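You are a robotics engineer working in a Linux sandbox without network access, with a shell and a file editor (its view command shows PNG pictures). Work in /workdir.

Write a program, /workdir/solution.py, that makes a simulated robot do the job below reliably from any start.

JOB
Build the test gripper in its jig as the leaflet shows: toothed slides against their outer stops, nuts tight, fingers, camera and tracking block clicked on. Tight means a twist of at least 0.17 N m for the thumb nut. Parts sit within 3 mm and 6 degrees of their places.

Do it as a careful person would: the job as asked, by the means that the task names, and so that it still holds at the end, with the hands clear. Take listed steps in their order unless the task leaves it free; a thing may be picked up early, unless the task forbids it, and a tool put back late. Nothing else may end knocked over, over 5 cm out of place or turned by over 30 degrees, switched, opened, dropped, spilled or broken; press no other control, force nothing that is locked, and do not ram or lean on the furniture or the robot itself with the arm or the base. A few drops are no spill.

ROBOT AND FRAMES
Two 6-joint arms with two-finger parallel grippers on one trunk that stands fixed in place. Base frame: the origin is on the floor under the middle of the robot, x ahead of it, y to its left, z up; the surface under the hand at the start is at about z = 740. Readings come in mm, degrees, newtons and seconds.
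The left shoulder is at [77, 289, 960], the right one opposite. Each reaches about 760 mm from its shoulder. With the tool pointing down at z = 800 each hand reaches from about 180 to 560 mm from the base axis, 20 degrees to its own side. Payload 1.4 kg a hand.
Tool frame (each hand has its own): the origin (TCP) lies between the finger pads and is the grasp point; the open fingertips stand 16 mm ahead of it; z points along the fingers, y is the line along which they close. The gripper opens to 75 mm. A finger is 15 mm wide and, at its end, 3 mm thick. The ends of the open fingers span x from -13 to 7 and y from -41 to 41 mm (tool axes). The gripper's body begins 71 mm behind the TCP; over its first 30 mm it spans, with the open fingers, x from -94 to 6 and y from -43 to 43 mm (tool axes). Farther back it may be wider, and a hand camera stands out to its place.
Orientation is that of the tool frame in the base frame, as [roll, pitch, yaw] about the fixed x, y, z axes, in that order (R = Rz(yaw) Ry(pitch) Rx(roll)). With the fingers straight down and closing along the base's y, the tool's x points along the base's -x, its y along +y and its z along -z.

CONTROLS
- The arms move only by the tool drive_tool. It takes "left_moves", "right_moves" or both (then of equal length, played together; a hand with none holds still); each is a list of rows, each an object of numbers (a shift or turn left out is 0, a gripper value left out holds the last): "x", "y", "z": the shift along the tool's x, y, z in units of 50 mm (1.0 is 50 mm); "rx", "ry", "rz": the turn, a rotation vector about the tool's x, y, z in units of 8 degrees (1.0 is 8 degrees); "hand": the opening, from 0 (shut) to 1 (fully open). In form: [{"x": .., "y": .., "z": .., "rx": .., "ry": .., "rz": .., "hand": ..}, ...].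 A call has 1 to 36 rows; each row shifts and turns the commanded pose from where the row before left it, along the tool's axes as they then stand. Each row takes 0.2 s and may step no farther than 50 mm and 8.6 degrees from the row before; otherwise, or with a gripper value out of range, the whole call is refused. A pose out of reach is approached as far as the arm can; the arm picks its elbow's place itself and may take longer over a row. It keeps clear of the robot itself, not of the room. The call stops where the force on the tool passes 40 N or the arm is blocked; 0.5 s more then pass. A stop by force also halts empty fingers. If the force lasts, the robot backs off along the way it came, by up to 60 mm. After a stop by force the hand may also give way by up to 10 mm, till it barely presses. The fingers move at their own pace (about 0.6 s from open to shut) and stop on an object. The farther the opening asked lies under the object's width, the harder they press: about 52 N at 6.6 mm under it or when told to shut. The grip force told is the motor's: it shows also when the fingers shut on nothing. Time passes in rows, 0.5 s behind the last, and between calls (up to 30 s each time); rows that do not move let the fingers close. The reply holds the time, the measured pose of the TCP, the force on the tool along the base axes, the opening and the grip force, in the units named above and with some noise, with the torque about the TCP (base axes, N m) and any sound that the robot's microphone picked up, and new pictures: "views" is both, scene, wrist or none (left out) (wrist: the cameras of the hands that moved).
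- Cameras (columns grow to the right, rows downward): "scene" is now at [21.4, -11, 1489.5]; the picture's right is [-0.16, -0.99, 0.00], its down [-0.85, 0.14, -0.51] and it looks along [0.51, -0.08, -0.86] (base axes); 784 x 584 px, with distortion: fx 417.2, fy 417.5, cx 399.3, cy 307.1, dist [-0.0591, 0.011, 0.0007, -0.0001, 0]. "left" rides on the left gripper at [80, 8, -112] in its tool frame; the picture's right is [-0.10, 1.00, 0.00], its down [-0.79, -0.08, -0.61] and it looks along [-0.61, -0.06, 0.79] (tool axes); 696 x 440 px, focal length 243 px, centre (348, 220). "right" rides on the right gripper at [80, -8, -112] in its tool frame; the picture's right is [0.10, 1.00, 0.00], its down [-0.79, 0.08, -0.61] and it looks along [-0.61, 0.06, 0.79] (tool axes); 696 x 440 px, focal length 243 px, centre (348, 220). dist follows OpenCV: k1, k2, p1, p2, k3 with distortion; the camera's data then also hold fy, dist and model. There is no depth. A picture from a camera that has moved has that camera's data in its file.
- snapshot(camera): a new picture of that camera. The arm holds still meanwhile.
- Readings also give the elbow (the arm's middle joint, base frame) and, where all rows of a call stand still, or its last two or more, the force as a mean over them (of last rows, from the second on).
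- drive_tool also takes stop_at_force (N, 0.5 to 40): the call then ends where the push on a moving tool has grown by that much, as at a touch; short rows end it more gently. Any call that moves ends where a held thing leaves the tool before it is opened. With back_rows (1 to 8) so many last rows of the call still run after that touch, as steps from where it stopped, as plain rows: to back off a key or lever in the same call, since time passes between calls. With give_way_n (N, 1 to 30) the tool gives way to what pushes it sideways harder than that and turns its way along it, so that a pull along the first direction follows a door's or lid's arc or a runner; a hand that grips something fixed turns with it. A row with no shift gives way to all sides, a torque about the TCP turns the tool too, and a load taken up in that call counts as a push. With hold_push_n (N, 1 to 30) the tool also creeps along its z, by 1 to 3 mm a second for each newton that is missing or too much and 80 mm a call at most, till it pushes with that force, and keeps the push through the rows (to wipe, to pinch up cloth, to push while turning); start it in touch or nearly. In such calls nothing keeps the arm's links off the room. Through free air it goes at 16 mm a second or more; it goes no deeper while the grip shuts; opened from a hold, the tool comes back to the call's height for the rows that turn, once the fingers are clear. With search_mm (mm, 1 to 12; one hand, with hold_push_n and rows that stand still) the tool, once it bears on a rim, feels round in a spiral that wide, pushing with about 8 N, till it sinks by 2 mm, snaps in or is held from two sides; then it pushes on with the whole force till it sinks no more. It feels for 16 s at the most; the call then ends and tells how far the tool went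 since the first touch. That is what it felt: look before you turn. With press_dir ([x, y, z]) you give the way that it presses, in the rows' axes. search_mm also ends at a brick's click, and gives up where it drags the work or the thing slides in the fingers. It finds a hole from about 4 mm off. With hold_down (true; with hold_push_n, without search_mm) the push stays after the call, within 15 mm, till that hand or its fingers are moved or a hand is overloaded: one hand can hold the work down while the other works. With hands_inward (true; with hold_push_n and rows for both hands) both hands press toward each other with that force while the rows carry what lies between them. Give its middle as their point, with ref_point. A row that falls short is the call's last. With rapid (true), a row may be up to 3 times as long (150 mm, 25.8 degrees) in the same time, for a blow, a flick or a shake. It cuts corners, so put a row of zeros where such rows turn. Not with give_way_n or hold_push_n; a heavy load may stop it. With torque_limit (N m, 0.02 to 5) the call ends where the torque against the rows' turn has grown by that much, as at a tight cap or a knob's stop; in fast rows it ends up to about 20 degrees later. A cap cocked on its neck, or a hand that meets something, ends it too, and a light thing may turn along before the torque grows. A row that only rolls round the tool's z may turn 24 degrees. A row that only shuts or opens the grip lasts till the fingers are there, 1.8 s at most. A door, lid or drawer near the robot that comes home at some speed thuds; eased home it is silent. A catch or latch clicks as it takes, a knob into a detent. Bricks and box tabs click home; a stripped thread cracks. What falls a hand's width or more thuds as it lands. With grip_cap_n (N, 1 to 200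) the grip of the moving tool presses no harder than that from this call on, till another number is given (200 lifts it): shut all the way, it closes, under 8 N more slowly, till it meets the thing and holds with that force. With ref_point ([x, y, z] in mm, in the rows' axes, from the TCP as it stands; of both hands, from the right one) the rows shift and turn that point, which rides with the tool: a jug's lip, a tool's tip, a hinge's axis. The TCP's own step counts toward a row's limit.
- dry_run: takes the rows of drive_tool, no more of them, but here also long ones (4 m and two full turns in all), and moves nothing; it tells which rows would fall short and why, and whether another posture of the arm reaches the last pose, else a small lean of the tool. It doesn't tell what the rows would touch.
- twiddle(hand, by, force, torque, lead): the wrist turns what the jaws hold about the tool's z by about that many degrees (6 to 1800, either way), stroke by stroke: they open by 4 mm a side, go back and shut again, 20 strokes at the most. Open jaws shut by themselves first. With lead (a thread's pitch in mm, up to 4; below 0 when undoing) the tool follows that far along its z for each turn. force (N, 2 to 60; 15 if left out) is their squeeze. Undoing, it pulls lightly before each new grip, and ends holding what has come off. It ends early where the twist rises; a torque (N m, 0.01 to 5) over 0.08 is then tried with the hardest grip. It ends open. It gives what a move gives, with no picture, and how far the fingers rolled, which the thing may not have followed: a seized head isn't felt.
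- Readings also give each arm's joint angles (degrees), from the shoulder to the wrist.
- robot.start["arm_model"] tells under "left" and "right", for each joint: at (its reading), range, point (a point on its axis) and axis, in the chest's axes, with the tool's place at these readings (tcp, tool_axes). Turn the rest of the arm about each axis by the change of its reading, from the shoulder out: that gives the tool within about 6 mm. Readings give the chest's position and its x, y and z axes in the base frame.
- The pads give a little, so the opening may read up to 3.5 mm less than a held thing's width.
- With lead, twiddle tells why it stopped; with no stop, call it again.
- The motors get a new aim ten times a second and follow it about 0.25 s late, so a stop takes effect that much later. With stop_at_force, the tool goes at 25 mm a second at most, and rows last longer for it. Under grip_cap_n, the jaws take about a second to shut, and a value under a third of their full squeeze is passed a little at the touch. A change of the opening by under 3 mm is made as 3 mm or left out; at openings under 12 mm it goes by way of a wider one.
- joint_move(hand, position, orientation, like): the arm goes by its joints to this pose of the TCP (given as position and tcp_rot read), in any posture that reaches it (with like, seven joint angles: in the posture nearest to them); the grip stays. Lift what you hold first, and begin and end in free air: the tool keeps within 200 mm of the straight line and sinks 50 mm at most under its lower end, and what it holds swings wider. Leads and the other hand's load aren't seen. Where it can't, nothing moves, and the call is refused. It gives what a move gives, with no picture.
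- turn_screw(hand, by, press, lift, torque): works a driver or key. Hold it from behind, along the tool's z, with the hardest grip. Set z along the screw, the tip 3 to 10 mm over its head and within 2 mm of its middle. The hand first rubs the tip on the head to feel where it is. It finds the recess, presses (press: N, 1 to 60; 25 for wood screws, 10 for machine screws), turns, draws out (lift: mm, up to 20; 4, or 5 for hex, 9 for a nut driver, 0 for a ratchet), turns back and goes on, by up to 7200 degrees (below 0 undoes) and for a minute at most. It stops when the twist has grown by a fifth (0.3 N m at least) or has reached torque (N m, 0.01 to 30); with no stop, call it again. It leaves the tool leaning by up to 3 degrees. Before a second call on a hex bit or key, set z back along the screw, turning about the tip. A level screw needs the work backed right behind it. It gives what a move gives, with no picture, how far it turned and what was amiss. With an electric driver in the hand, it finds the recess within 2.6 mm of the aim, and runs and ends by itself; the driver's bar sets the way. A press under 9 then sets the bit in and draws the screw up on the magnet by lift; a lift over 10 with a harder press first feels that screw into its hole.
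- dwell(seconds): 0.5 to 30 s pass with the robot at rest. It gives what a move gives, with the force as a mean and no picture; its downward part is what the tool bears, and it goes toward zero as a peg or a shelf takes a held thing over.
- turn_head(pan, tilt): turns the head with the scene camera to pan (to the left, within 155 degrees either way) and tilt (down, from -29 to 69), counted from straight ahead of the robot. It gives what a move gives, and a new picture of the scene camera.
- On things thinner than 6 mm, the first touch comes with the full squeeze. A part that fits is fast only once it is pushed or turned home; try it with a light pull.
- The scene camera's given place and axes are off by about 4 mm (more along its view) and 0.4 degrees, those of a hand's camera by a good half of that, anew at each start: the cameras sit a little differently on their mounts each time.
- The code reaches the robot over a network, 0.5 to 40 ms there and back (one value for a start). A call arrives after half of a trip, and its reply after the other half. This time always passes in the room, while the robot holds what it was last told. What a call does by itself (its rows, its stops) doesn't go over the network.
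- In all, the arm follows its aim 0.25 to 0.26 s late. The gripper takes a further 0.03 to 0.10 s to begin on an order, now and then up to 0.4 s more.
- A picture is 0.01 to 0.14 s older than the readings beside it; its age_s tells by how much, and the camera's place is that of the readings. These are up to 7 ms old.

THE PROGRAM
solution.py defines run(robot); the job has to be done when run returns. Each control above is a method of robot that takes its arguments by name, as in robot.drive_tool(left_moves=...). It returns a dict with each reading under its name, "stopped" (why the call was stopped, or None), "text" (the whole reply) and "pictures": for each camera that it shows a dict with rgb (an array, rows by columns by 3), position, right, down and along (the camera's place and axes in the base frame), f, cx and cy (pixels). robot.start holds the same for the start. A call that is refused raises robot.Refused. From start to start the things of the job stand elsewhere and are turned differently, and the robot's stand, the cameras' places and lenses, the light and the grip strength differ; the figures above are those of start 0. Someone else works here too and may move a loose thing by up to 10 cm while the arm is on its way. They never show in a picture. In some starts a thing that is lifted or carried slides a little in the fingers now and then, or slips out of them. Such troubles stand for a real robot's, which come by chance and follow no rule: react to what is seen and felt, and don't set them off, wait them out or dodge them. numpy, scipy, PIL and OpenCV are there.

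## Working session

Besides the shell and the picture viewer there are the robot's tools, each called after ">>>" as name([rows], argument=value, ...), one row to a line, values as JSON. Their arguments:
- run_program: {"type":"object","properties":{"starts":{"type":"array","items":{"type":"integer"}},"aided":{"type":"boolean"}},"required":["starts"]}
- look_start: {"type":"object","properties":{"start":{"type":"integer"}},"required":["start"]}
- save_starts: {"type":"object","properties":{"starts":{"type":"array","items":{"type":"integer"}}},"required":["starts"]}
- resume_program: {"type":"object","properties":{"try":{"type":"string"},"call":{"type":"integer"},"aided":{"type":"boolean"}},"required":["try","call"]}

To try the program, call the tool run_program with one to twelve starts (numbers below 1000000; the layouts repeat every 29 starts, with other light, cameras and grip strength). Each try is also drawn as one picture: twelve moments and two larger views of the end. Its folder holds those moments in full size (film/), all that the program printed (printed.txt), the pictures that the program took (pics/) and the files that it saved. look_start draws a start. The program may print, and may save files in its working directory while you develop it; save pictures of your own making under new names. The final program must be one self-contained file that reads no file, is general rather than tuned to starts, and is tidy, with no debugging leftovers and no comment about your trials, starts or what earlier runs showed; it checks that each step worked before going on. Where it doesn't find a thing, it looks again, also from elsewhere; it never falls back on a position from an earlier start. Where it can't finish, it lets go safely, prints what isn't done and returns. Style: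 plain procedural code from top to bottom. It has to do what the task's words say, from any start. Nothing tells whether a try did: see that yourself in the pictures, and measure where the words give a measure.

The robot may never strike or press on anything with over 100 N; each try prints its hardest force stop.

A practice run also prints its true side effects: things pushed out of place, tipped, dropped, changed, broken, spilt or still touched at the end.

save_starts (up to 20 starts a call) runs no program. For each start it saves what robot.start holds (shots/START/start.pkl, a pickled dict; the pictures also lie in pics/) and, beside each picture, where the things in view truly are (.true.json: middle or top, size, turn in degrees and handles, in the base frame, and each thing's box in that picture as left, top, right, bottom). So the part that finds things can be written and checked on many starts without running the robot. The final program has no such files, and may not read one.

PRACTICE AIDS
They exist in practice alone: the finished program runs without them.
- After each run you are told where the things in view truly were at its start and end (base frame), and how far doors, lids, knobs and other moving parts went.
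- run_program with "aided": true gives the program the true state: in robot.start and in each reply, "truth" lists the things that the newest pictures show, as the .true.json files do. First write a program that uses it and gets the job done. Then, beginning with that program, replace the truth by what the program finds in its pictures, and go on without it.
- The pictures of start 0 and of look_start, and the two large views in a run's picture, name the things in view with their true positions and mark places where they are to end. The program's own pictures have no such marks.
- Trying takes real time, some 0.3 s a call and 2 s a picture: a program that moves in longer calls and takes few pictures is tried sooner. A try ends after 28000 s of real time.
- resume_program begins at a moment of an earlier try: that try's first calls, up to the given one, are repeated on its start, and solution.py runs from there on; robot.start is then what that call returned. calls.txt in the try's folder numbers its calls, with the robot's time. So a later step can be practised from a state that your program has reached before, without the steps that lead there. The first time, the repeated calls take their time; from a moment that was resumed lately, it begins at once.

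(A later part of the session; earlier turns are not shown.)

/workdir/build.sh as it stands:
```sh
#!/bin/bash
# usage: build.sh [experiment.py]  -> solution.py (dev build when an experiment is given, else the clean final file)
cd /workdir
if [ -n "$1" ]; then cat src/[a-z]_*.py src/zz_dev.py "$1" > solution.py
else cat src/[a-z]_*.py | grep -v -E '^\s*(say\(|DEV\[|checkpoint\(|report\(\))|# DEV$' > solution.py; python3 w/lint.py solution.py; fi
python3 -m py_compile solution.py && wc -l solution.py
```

View /workdir/w/a.png

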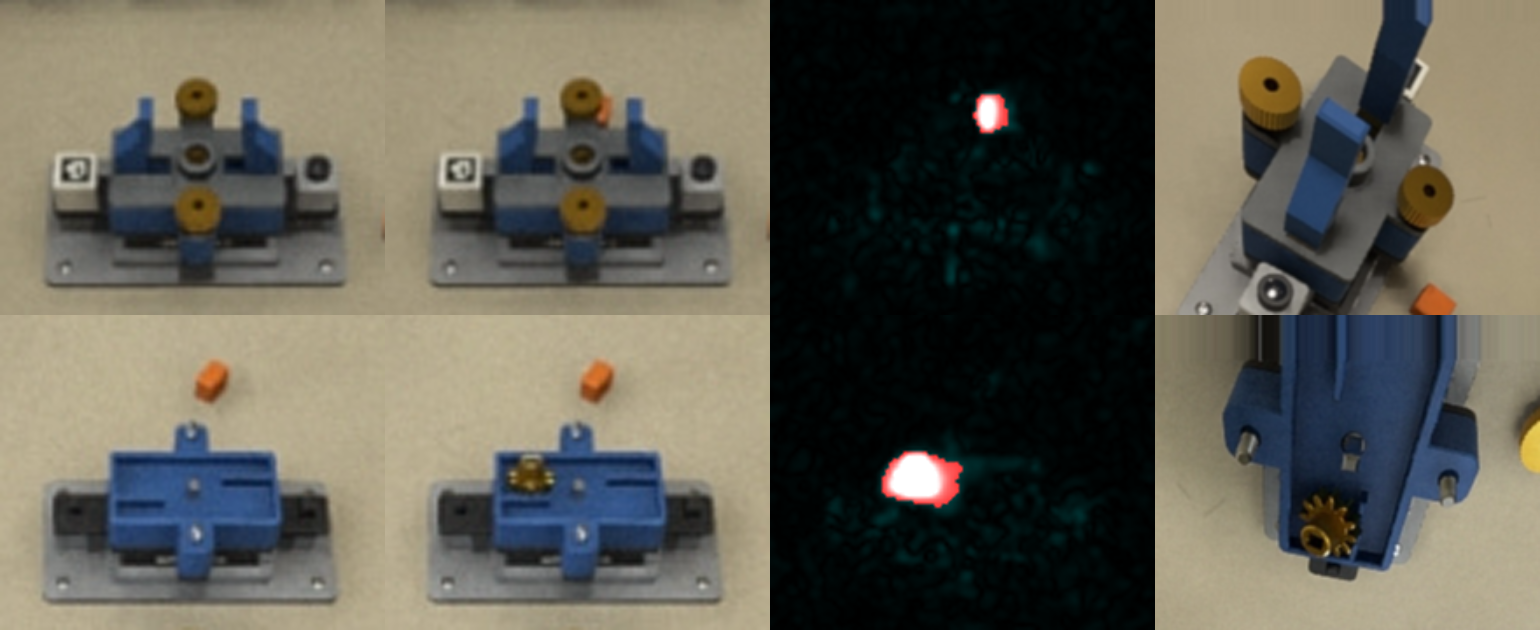

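```bash
cd /workdir && ./build.sh; wc -l src/*.py solution.py
```

```text
long 141 121 return np.degrees(np.arccos(np.clip(np.einsum("aij
long 248 121 rows.append(edge_rows(spread(a, b), unit(b - a), n
long 508 122 return [(point + rise * UP, axis, width, cost + ri
long 511 137 # A kind: its shape, colours (the main one first),
long 523 126 grips=flat_grips([(0, 0, 31)], 8, 30) + flat_grips
long 544 129 + flat_grips([(-9, -3, 44), (-9, 3, 44)], 8.1, cos
long 834 127 sections = [(16 + spare, -5.6 - spare, 5.9 + spare
long 844 125 CAMERA_CASE = shape(box(-20, 80, -18, 18, -138, -1
long 988 122 return pose(Rotation.from_euler("xyz", reply[hand 
long 1369 122 window = cv2.warpAffine(cv2.blur(worth, (round(1 /
long 1624 121 path = [raised(hand, start, first)] * (first > 0) 
long 2038 128 places += [(shift(*spot, TABLE) @ rz(yaw) @ rest, 
long 2040 128 costs = np.array([np.concatenate([stance_costs(han
long 2051 124 openings[place, hold] = stance_opening(hand, kind,
long 2061 123 to=places[end][0], seat=end - 1 if goals[end] else
long 2076 125 for slant, side, i in zip(*np.unravel_index(np.arg
long 2079 122 return dict(thing=thing, hand=HANDS[side], tool=in
long 2098 125 stops = np.stack([readings_for(hand, shift(*offset
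long 2357 121 path = straight(hand, place_of(hand), tool_for(thi
long 2376 127 if all(clearance(jaw_shapes(tool, width), around, 
long 2597 123 fits = [fit_guess(view, kind, shift(z=z) @ seat, [
long 2615 123 for thing in [thing for thing in THINGS if surplus
unused top: ['X_AXIS', 'Z_AXIS']
unused in retighten ['attempt']
blank runs: []
2734 solution.py
   156 src/a_geom.py
   203 src/b_shapes.py
   265 src/c_kit.py
   187 src/d_edges.py
   112 src/e_arm.py
   302 src/f_world.py
   258 src/g_find.py
   160 src/h_move.py
   283 src/i_look.py
   185 src/j_plan.py
   333 src/k_work.py
    73 src/l_nuts.py
   243 src/m_job.py
    56 src/zz_dev.py
  2734 solution.py
  5550 total
```

```bash
cd /workdir && cat src/m_job.py src/j_plan.py
```

```text
# ---------------------------------------------------------------------------
# The job: each step is tried until it is seen to be done
# ---------------------------------------------------------------------------

ATTEMPTS = 7


def back_off(hand):
    """Draws a hand out of wherever it is; returns the part that it still holds."""
    if ARMS[hand]["opening"] < 1.5:
        forget(held_by(hand))
    thing = held_by(hand)
    if not thing and ARMS[hand]["squeeze"] > 10:
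        set_jaws(hand, ARMS[hand]["opening"] + 12)
    tool = place_of(hand)
    if room_at(hand, ARMS[hand]["q"], surroundings(hand), None, 20.0) < 15:
        path = straight(hand, tool, shift(z=45) @ tool if thing else standoff(tool))
        drive(hand, np.clip(path, JOINT_LOW, JOINT_HIGH), NEAR)
    return thing


def put_aside(thing):
    """Stands a held part on a free spot of the table, firmly if the hand can, or else as it hangs."""
    hand, around = thing["parent"], surroundings(thing["parent"])
    opening, hanging = min(WIDE_OPEN, ARMS[hand]["opening"] + 14), pose((DOWN @ thing["pose"])[:3, :3])
    hanging = shift(z=4 - apply(hanging, thing["shape"]["hull"])[:, 2].min()) @ hanging
    for rests in (steady_poses(thing["kind"]), resting_poses(thing["kind"]), [hanging]):
        places = np.array([shift(*spot, TABLE) @ rz(yaw) @ rest for spot in free_spots(thing, 3)
                           for rest in rests for yaw in range(0, 360, 15)])
        tools = tool_for(thing, places)
        for i in np.argsort(angle_between(tools[:, :3, 2], -UP)):
            q = readings_for(hand, np.array([shift(z=3) @ tools[i], standoff(tools[i])]))
            if (joint_room(q).min() > 5 and trunk_room(hand, q).min() > 10
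                    and room_at(hand, q[0], around, opening, 2.0) > 1):
                return set_down(thing, places[i], opening)
    raise Trouble(f"no place was found to set the {thing['kind']} down")


def clear_hands():
    """Brings both hands empty to their parking places."""
    for hand in HANDS:
        thing = back_off(hand)
        if thing:
            put_aside(thing)
    for hand in HANDS:
        park(hand)


def keep_trying(action, *arguments):
    """Does something, with cleared hands anew after each trouble."""
    for attempt in range(ATTEMPTS):
        try:
            if attempt:
                clear_hands()
            return action(attempt, *arguments)
        except Trouble as trouble:
            print(f"Trouble: {trouble}.")
    raise Trouble("too many tries have failed")


def survey(attempt):
    """Finds the workplace, from another angle with each attempt."""
    call("turn_head", pan=(0, 7, -7)[attempt % 3], tilt=57 - 2 * (attempt // 3))
    find_workplace()
    for hand in HANDS:
        calibrate(hand)
    take_stock()
    if not things_of("card"):
        find_card()
    report()


def is_at_seat(thing, step):
    return length((middle_of(thing) - apply(seat_of(step), thing["shape"]["centre"]))[:2]) < 20


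def is_on_work(thing):
    lowest = apply(place_of(thing), thing["shape"]["hull"])[:, 2].min()
    return lowest > TABLE + 15 and length((middle_of(thing) - middle_of(WORLD["housing"]))[:2]) < 90


def loose_parts(step):
    """The parts that may serve for a step; one that is already at the seat or on the work comes before all others."""
    parts = [thing for thing in things_of(step["kind"]) if is_loose(thing)]
    return [thing for thing in parts if is_at_seat(thing, step)] or list(filter(is_on_work, parts)) or parts


def search_seat(step, attempt):
    """Looks at a seat and notes the part that stands in or over it, if there is one."""
    kind, seat = step["kind"], seat_of(step)
    for thing in loose_parts(step):
        if is_at_seat(thing, step):
            forget(thing)
    place = apply(seat, KINDS[kind]["shape"]["centre"])
    hand = hand_for(place)
    view = go_and_look(hand, place, sight_cost(bearing(hand, place) + (0, 45, -45)[attempt % 3], 42))
    fits = [fit_guess(view, kind, shift(z=z) @ seat, [2.5, 2.5, 2.5, 4, 4, 5]) for z in np.arange(0, step["entry"] + 5, 4)]
    best = max(filter(None, fits), key=lambda fit: fit["merit"], default=None)
    say('  search seat',best and (best['met'],colour_fill(view, kind, best["place"]),to_twist(inverse(seat)@best['place'])))
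    if best and best["met"] > 0.55 and ("faint" in KINDS[kind] or colour_fill(view, kind, best["place"])[0] > 0.6):
        thing = add_thing(kind, best["place"], [2, 2, 2, 3, 3, 3])
        if not measure(view, thing):
            forget(thing)


def find_parts(step, attempt):
    """Brings the knowledge of the table up to date and returns the parts that may serve for a step."""
    take_stock()
    if step["label"] in WORLD["tried"]:
        search_seat(step, attempt)
    if not loose_parts(step) and step["kind"] == "card":
        find_card()
    if surplus(step["kind"]) < 0 and step["kind"] in WORLD["handled"]:
        find_fallen(step["kind"], attempt)
    if not loose_parts(step):
        for thing in [thing for thing in THINGS if surplus(thing["kind"]) > 0 or attempt == 3 and thing["kind"] != "card"]:
            lose(thing)
        take_stock(3 + attempt)
    if not loose_parts(step):
        raise Trouble(f"the {step['label']} was not found")
    return loose_parts(step)


def plan_fetch(thing, step, shunned):
    """A block that was found lying may have its marker anywhere out of view, so its way leads first to standing up."""
    if thing["kind"] == "pinion":
        find_bore(thing)
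    seats = list(shift(z=step["drop"]) @ seat_of(step, alike(step["kind"])))
    if thing.get("unread"):
        seats = [shift(*spot, TABLE) @ rz(yaw) for spot in free_spots(thing, 3) for yaw in range(0, 360, 30)]
    lift = max(LIFT, step["entry"] + 15 if is_at_seat(thing, step) else 0)
    return (plan_grasp(thing, lift, seats, step["entry"] + 25 - step["drop"], shunned)
            or plan_slanted_grasp(thing, lift, shunned))


def draw_nearer(step):
    """Rakes a part that can't be gripped to where there is more room and reach."""
    for thing in loose_parts(step):
        plan = not is_at_seat(thing, step) and not is_on_work(thing) and plan_rake(thing)
        if plan:
            say('RAKE',thing['kind'],middle_of(thing),plan[0],plan[2],readings_for(plan[0],place_of(thing)@plan[1]))
            return rake(thing, *plan)
    raise Trouble(f"no way was found to take the {step['label']}")


def fetch(step, shunned):
    """Picks up a part for a step in a way that lets it be fitted; returns it with the plan."""
    for _ in range(7):
        plans = [plan for plan in [plan_fetch(thing, step, shunned) for thing in loose_parts(step)] if plan]
        if not plans:
            draw_nearer(step)
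            take_stock(3)
            continue
        plan = min(plans, key=lambda plan: (plan["to"] is None, plan["cost"]))
        thing = plan["thing"]
        say(step['label'],brief(plan))
        pick(thing, plan, shunned)
        if plan["seat"] is not None and not thing.get("unread"):
            return thing, plan
        if plan["to"] is None:
            put_aside(thing)
        else:
            set_down(thing, plan["to"], plan["release"])
            say('  set down',thing['seen'],to_twist(inverse(plan['to'])@place_of(thing)))
        if not thing["seen"] or plan["seat"] is not None:
            lose(thing)
            take_stock(3)
    raise Trouble(f"the {step['label']} could not be brought into a fit hold")


def is_seated(thing, step, height=2.2):
    miss = miss_of(thing, step)
    say('  seated?',thing['seen'],miss)
    return length(miss[:2]) < 2.2 and -5 < miss[2] < height and length(miss[3:]) < 4


def do_step(attempt, step, shunned):
    """Fits a step's part, unless it is seen to be in its seat already, and checks it."""
    if step["label"] in WORLD["built"]:
        return
    thing = find_parts(step, attempt)[0]
    if step["snaps"] or not is_seated(thing, step, step["entry"] - 0.5 if step["kind"] == "nut" else 2.2):
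        thing, plan = fetch(step, shunned)
        WORLD["tried"].add(step["label"])
        shunned.append(plan["tool"])
        if step["snaps"]:
            return snap_on(thing, step, plan)
        put_in(thing, step, plan)
        if not thing["seen"]:
            raise Trouble(f"the {step['label']} is not seen in its seat")
    if step["kind"] == "nut":
        screw_down(thing, step)
    if not is_seated(thing, step):
        raise Trouble(f"the {step['label']} does not sit right")
    build_on(thing, step)


def draw_out(attempt, hand):
    """Sees whether the slide on a hand's side stands at its outer stop, and draws it there by its finger if not."""
    step, slide, finger = step_named(hand + " slide"), WORLD["built"][hand + " slide"], WORLD["built"][hand + " finger"]
    outward = place_of(slide)[:3, 0]
    for force in (4, 6, None):
        park(OTHER[hand])
        loosen(slide, place_of(slide), [1.5, 0, 0, 0, 0, 0])
        go_and_look(hand, middle_of(finger), sight_cost((0, 25, -25)[attempt % 3], 35))
        say('  slide',finger['seen'],miss_of(slide,step))
        if finger["seen"] and miss_of(slide, step)[0] > (-1 if force == 4 else -1.5):
            return
        if not finger["seen"] or not force:
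            raise Trouble(f"the {step['label']} is not seen at its outer stop")
        plan = plan_grasp(finger, 0, [place_of(finger)], 0, [])
        if not plan:
            raise Trouble(f"no way was found to draw the {step['label']} out")
        say(step['label'],brief(plan))
        reach_for(finger, plan)
        set_jaws(plan["hand"], 0)
        aims = [loaded(plan["hand"], aimed_at(plan["hand"]), place_of(slide)[:3, 3], share * (force * outward - 2 * UP))
                for share in (1, 1, 1, 1, 0.2)]
        move(plan["hand"], aims, NEAR)
        let_go(plan["hand"], plan["opening"])


def run(robot):
    begin(robot)
    try:
        for hand in HANDS:
            move(hand, [raised(hand, ARMS[hand]["q"], 40), parked(hand)], TRAVEL)
        keep_trying(survey)
        for step in STEPS:
            checkpoint(f"s{STEPS.index(step)}")
            keep_trying(do_step, step, [])
            print(f"The {step['label']} is in place.")
            if step["label"] == "near thumb nut":
                keep_trying(retighten)
        checkpoint("s15")
        for hand in HANDS:
            keep_trying(draw_out, hand)
        print("The gripper is built.")
    except Trouble as trouble:
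        missing = [step["label"] for step in STEPS if step["label"] not in WORLD["built"]]
        print(f"Stopped, as {trouble}. Not done: {', '.join(missing + ['the last check of the slides'])}.")
    with contextlib.suppress(Trouble):
        clear_hands()
# ---------------------------------------------------------------------------
# Planning grasps: which hand takes a part how, and where it is set down to be taken anew
# ---------------------------------------------------------------------------

PAD_DEPTHS = {4: 0.0, 8: 1.0, 11: 3.0, 14: 7.0}  # how far toward the fingertips the grip point lies, and its cost
STANDOFF, LIFT = 40.0, 30.0
REGRASP_COST = 25.0


def grasps(kind):
    """All ways to hold a part: the tool's poses in its frame, with grip frames, widths and costs."""
    if "grasps" not in KINDS[kind]:
        rows = [(shift(*point) @ turn_onto(Y_AXIS, axis) @ rz(flip) @ ry(angle), depth, width, cost + PAD_DEPTHS[depth])
                for point, axis, width, cost in KINDS[kind]["grips"] for flip in (0, 180)
                for angle in range(0, 360, 10) for depth in PAD_DEPTHS]
        grips, depths, widths, costs = (np.array(column) for column in zip(*rows))
        tools = grips @ np.array([shift(1.5, 0, -depth) for depth in depths])
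        KINDS[kind]["grasps"] = dict(tools=tools, grips=grips, widths=widths, costs=costs, fits={})
    return KINDS[kind]["grasps"]


def grasp_fits(kind, i):
    """Whether the hand can close on the part without meeting it anywhere else."""
    data = grasps(kind)
    if i not in data["fits"]:
        part = [(KINDS[kind]["shape"], np.eye(4))]
        data["fits"][i] = all(clearance(hand_shapes(data["tools"][i], data["widths"][i] + spare), part, 2.0) > 1.3
                              for spare in (4, 12))
    return data["fits"][i]


def standoff(tool):
    return shift(*STANDOFF * unit(UP - tool[:3, 2])) @ tool


def stance_costs(hand, kind, T, rise):
    """What each grasp costs with the part at a pose, from which it has to rise; infinite where the arm can't."""
    data = grasps(kind)
    tools, costs = T @ data["tools"], np.full(len(data["tools"]), np.inf)
    i = np.flatnonzero(tools[:, 2, 2] < 0.02)
    i = i[joint_room(joints_for(hand, tools[i])) > -8]
    i = i[apply(tools[i], HAND_CORNERS * [1, 0.5, 1])[..., 2].min(1) > TABLE + 0.5]
    q = np.array([readings_for(hand, shift(z=z) @ tools[i]) for z in (0, rise)])
    room, stretch = joint_room(q).min(0) * (trunk_room(hand, q[0]) > 10), np.maximum(80 - q[..., 2].min(0), 0)
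    lean = angle_between(tools[i, :3, 2], -UP)
    costs[i] = np.where(room > 5, (lean / 25) ** 2 + (np.maximum(18 - room, 0) / 3) ** 2 + (stretch / 17) ** 3, np.inf)
    return costs


def stance_opening(hand, kind, i, T, rise, around, narrow=False):
    """How wide the jaws may open with the part at a pose; None if the hand has no room there or on its way.
    If it may be narrow, they need no more room than just to let go."""
    data, body = grasps(kind), KINDS[kind]["shape"]
    tool, width = T @ data["tools"][i], data["widths"][i]
    poses = [tool, between(tool, standoff(tool), 0.4), shift(z=rise / 2) @ tool, standoff(tool)]
    readings = readings_for(hand, np.array(poses))
    if joint_room(readings).min() < 2 or trunk_room(hand, readings).min() < 0:
        return None
    for spare in (18, 12, 7) + (3,) * narrow:
        opening, margins = min(width + spare, WIDE_OPEN), (1.5, 2.5, 2.5, 6) if spare > 3 else (0.1, 0.1, 0.1, 4)
        if (all(clearance(arm_shapes(hand, q, opening)[-7:], around, margin) >= margin
                for q, margin in zip(readings, margins))
                and all(clearance(hand_shapes(U, opening), [(body, T)], 1.0) > 0.8 for U in poses[1::2])):
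            return opening
    return None


def free_spots(thing, count):
    """Clear places on the table to set a part down, one each near a few points that the hands reach well."""
    table = things_of("table")[0]
    grid = np.array([[x, y, TABLE + 8] for x in np.arange(table["pose"][0, 3] - 300, 520, 15)
                     for y in np.arange(-420, 421, 15.0)])
    room = np.min([distance_to(body, apply(inverse(T), grid))
                   for body, T in thing_shapes(thing, table) + WORLD["clutter"]], 0) - thing["shape"]["reach"]
    costs = [np.where(room > 8, np.linalg.norm(grid[:, :2] - wish, axis=1) - 4 * np.minimum(room, 55), np.inf)
             for wish in ((370, 0), (390, -280), (390, 280))[:count]]
    return [grid[cost.argmin(), :2] for cost in costs if np.isfinite(cost.min())]


def cheapest_chain(costs, goals, usable):
    """The cheapest list of (hold, from, to) from the first place to one of the goals.
    costs[place, hold] gets struck out where usable(place, hold) says no."""
    while True:
        left, levels = np.where(goals, 0, np.inf), []
        for _ in range(1 if goals[1:].all() else 4):
            left[0] = np.inf
            onward = costs + left[:, None]
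            through = costs + onward.min(0) + REGRASP_COST
            levels.append((through.argmin(1), onward.argmin(0)))
            left = np.where(goals, 0, through.min(1))
        if not np.isfinite(left[0]):
            return None
        chain, place = [], 0
        for holds, places in levels[::-1]:
            if not goals[place]:
                chain.append((holds[place], place, places[holds[place]]))
                place = chain[-1][2]
        failed = next(((place, hold) for hold, *ends in chain for place in ends if not usable(place, hold)), None)
        if failed is None:
            return chain
        costs[failed] = np.inf


def grasp_costs(kind, shunned):
    """What each grasp costs in itself; those like the ones that have failed cost more."""
    data = grasps(kind)
    axes = data["tools"][:, :3, 1:3].swapaxes(1, 2)
    return data["costs"] + sum(15 * (angle_between(axes, tool[:3, 1:3].T).max(1) < 25) for tool in shunned)


def plan_grasp(thing, lift, seats, rise, shunned):
    """The next carry on a part's way to one of its seats; None if there is no way."""
    kind, data = thing["kind"], grasps(thing["kind"])
    count, around = len(data["tools"]), thing_shapes(thing) + WORLD["clutter"]
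    for regrasping, narrow in ((False, False), (True, False), (True, True)):
        places = [(place_of(thing), lift)] + [(seat, rise) for seat in seats]
        for spot in free_spots(thing, 3) if regrasping else []:
            places += [(shift(*spot, TABLE) @ rz(yaw) @ rest, LIFT) for rest in steady_poses(kind) for yaw in range(0, 360, 30)]
        goals = np.isin(np.arange(len(places)) - 1, range(len(seats)))
        costs = np.array([np.concatenate([stance_costs(hand, kind, *place) for hand in HANDS]) for place in places], np.float32)
        costs += np.tile(grasp_costs(kind, shunned), 2) / 2
        costs[goals] *= 2
        openings = {}

        def usable(place, hold):
            hand, i = HANDS[hold // count], hold % count
            if not grasp_fits(kind, i):
                costs[:, i::count] = np.inf
                return False
            if (place, hold) not in openings:
                openings[place, hold] = stance_opening(hand, kind, i, *places[place], around, narrow and bool(goals[place]))
            return openings[place, hold] is not None

        chain = cheapest_chain(costs, goals, usable)
        if chain:
            hold, _, end = chain[0]
            i, cost = hold % count, costs[0, hold] + costs[end, hold]
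            if regrasping or cost < REGRASP_COST + 10:
                return dict(thing=thing, hand=HANDS[hold // count], tool=data["tools"][i], grip=data["grips"][i],
                            width=data["widths"][i], opening=openings[0, hold], release=openings[end, hold], lift=lift,
                            to=places[end][0], seat=end - 1 if goals[end] else None, cost=cost + REGRASP_COST * len(chain))
    return None


def plan_slanted_grasp(thing, lift, shunned):
    """A grasp that only serves to bring a part out of an awkward place; None if there is none."""
    kind, data = thing["kind"], grasps(thing["kind"])
    grips, around = place_of(thing) @ data["grips"], thing_shapes() + WORLD["clutter"]
    pivots = rz(heading(grips[:, :3, 1]))
    pivots[:, :, 3] = grips[:, :, 3]
    slants = list(itertools.product(range(-36, 37, 12), range(-24, 25, 12), (0, 5), (0, 2.5)))
    poses = np.array([shift(z=up) @ pivots @ rz(yaw) @ ry(tilt) @ rx(pitch) @ inverse(pivots) @ place_of(thing)
                      for yaw, tilt, pitch, up in slants])
    costs = np.array([[stance_costs(hand, kind, T, lift) + (yaw / 8) ** 2 + (tilt / 5) ** 2 + 2 * up for hand in HANDS]
                      for T, (yaw, tilt, _, up) in zip(poses, slants)]) + grasp_costs(kind, shunned)
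    for slant, side, i in zip(*np.unravel_index(np.argsort(costs, None)[:min(2000, np.isfinite(costs).sum())], costs.shape)):
        opening = grasp_fits(kind, i) and stance_opening(HANDS[side], kind, i, poses[slant, i], lift, around)
        if opening:
            return dict(thing=thing, hand=HANDS[side], tool=inverse(place_of(thing)) @ poses[slant, i] @ data["tools"][i],
                        grip=data["grips"][i], width=data["widths"][i], opening=opening, lift=lift, to=None, seat=None,
                        cost=costs[slant, side, i])
    return None


def plan_rake(thing):
    """The hand, its pose on a part's top and the way along which it can draw the part nearer; None if it can't."""
    T, body, hand = place_of(thing), thing["shape"], hand_for(middle_of(thing))
    hull = apply(T, body["hull"])
    top = hull[hull[:, 2] > hull[:, 2].max() - 2].mean(0)
    ways, others = ring(45, 0, 24), thing_shapes(thing, *things_of("table")) + WORLD["clutter"]
    rooms = np.array([[clearance([(body, shift(*share * way) @ T)], others, 60) for share in (0.4, 1)] for way in ways])
    costs = np.where(rooms.min(1) > 5, np.linalg.norm(top + ways - shoulder(hand), axis=1) - 0.5 * rooms[:, 1], np.inf)
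    turns = np.array([rz(bearing(hand, top) + azimuth) @ ry(180 - lean) @ rz(roll) for lean in range(20, 66, 5)
                      for azimuth in (0, 15, -15, 30, -30) for roll in (0, 30, -30, 60, -60, 85, -85, 105, -105)])
    around = surroundings(hand, thing)
    for margin, way in itertools.product((10, 3), ways[np.argsort(costs)[:min(8, np.isfinite(costs).sum())]]):
        tools = shift(*top - 4 * unit(way) + 3 * UP) @ turns @ shift(z=-15)
        stops = np.stack([readings_for(hand, shift(*offset) @ tools) for offset in (0 * UP, 20 * UP, way, way + 30 * UP)], 1)
        for i in np.flatnonzero(joint_room(stops).min(1) > 8):
            if (all(room_at(hand, q, around, 0, margin) >= margin for q in stops[i])
                    and clearance(hand_shapes(shift(z=4) @ tools[i], 0), [(body, T)], 1.0) > 0.5):
                return hand, inverse(T) @ tools[i], way
    return None
```

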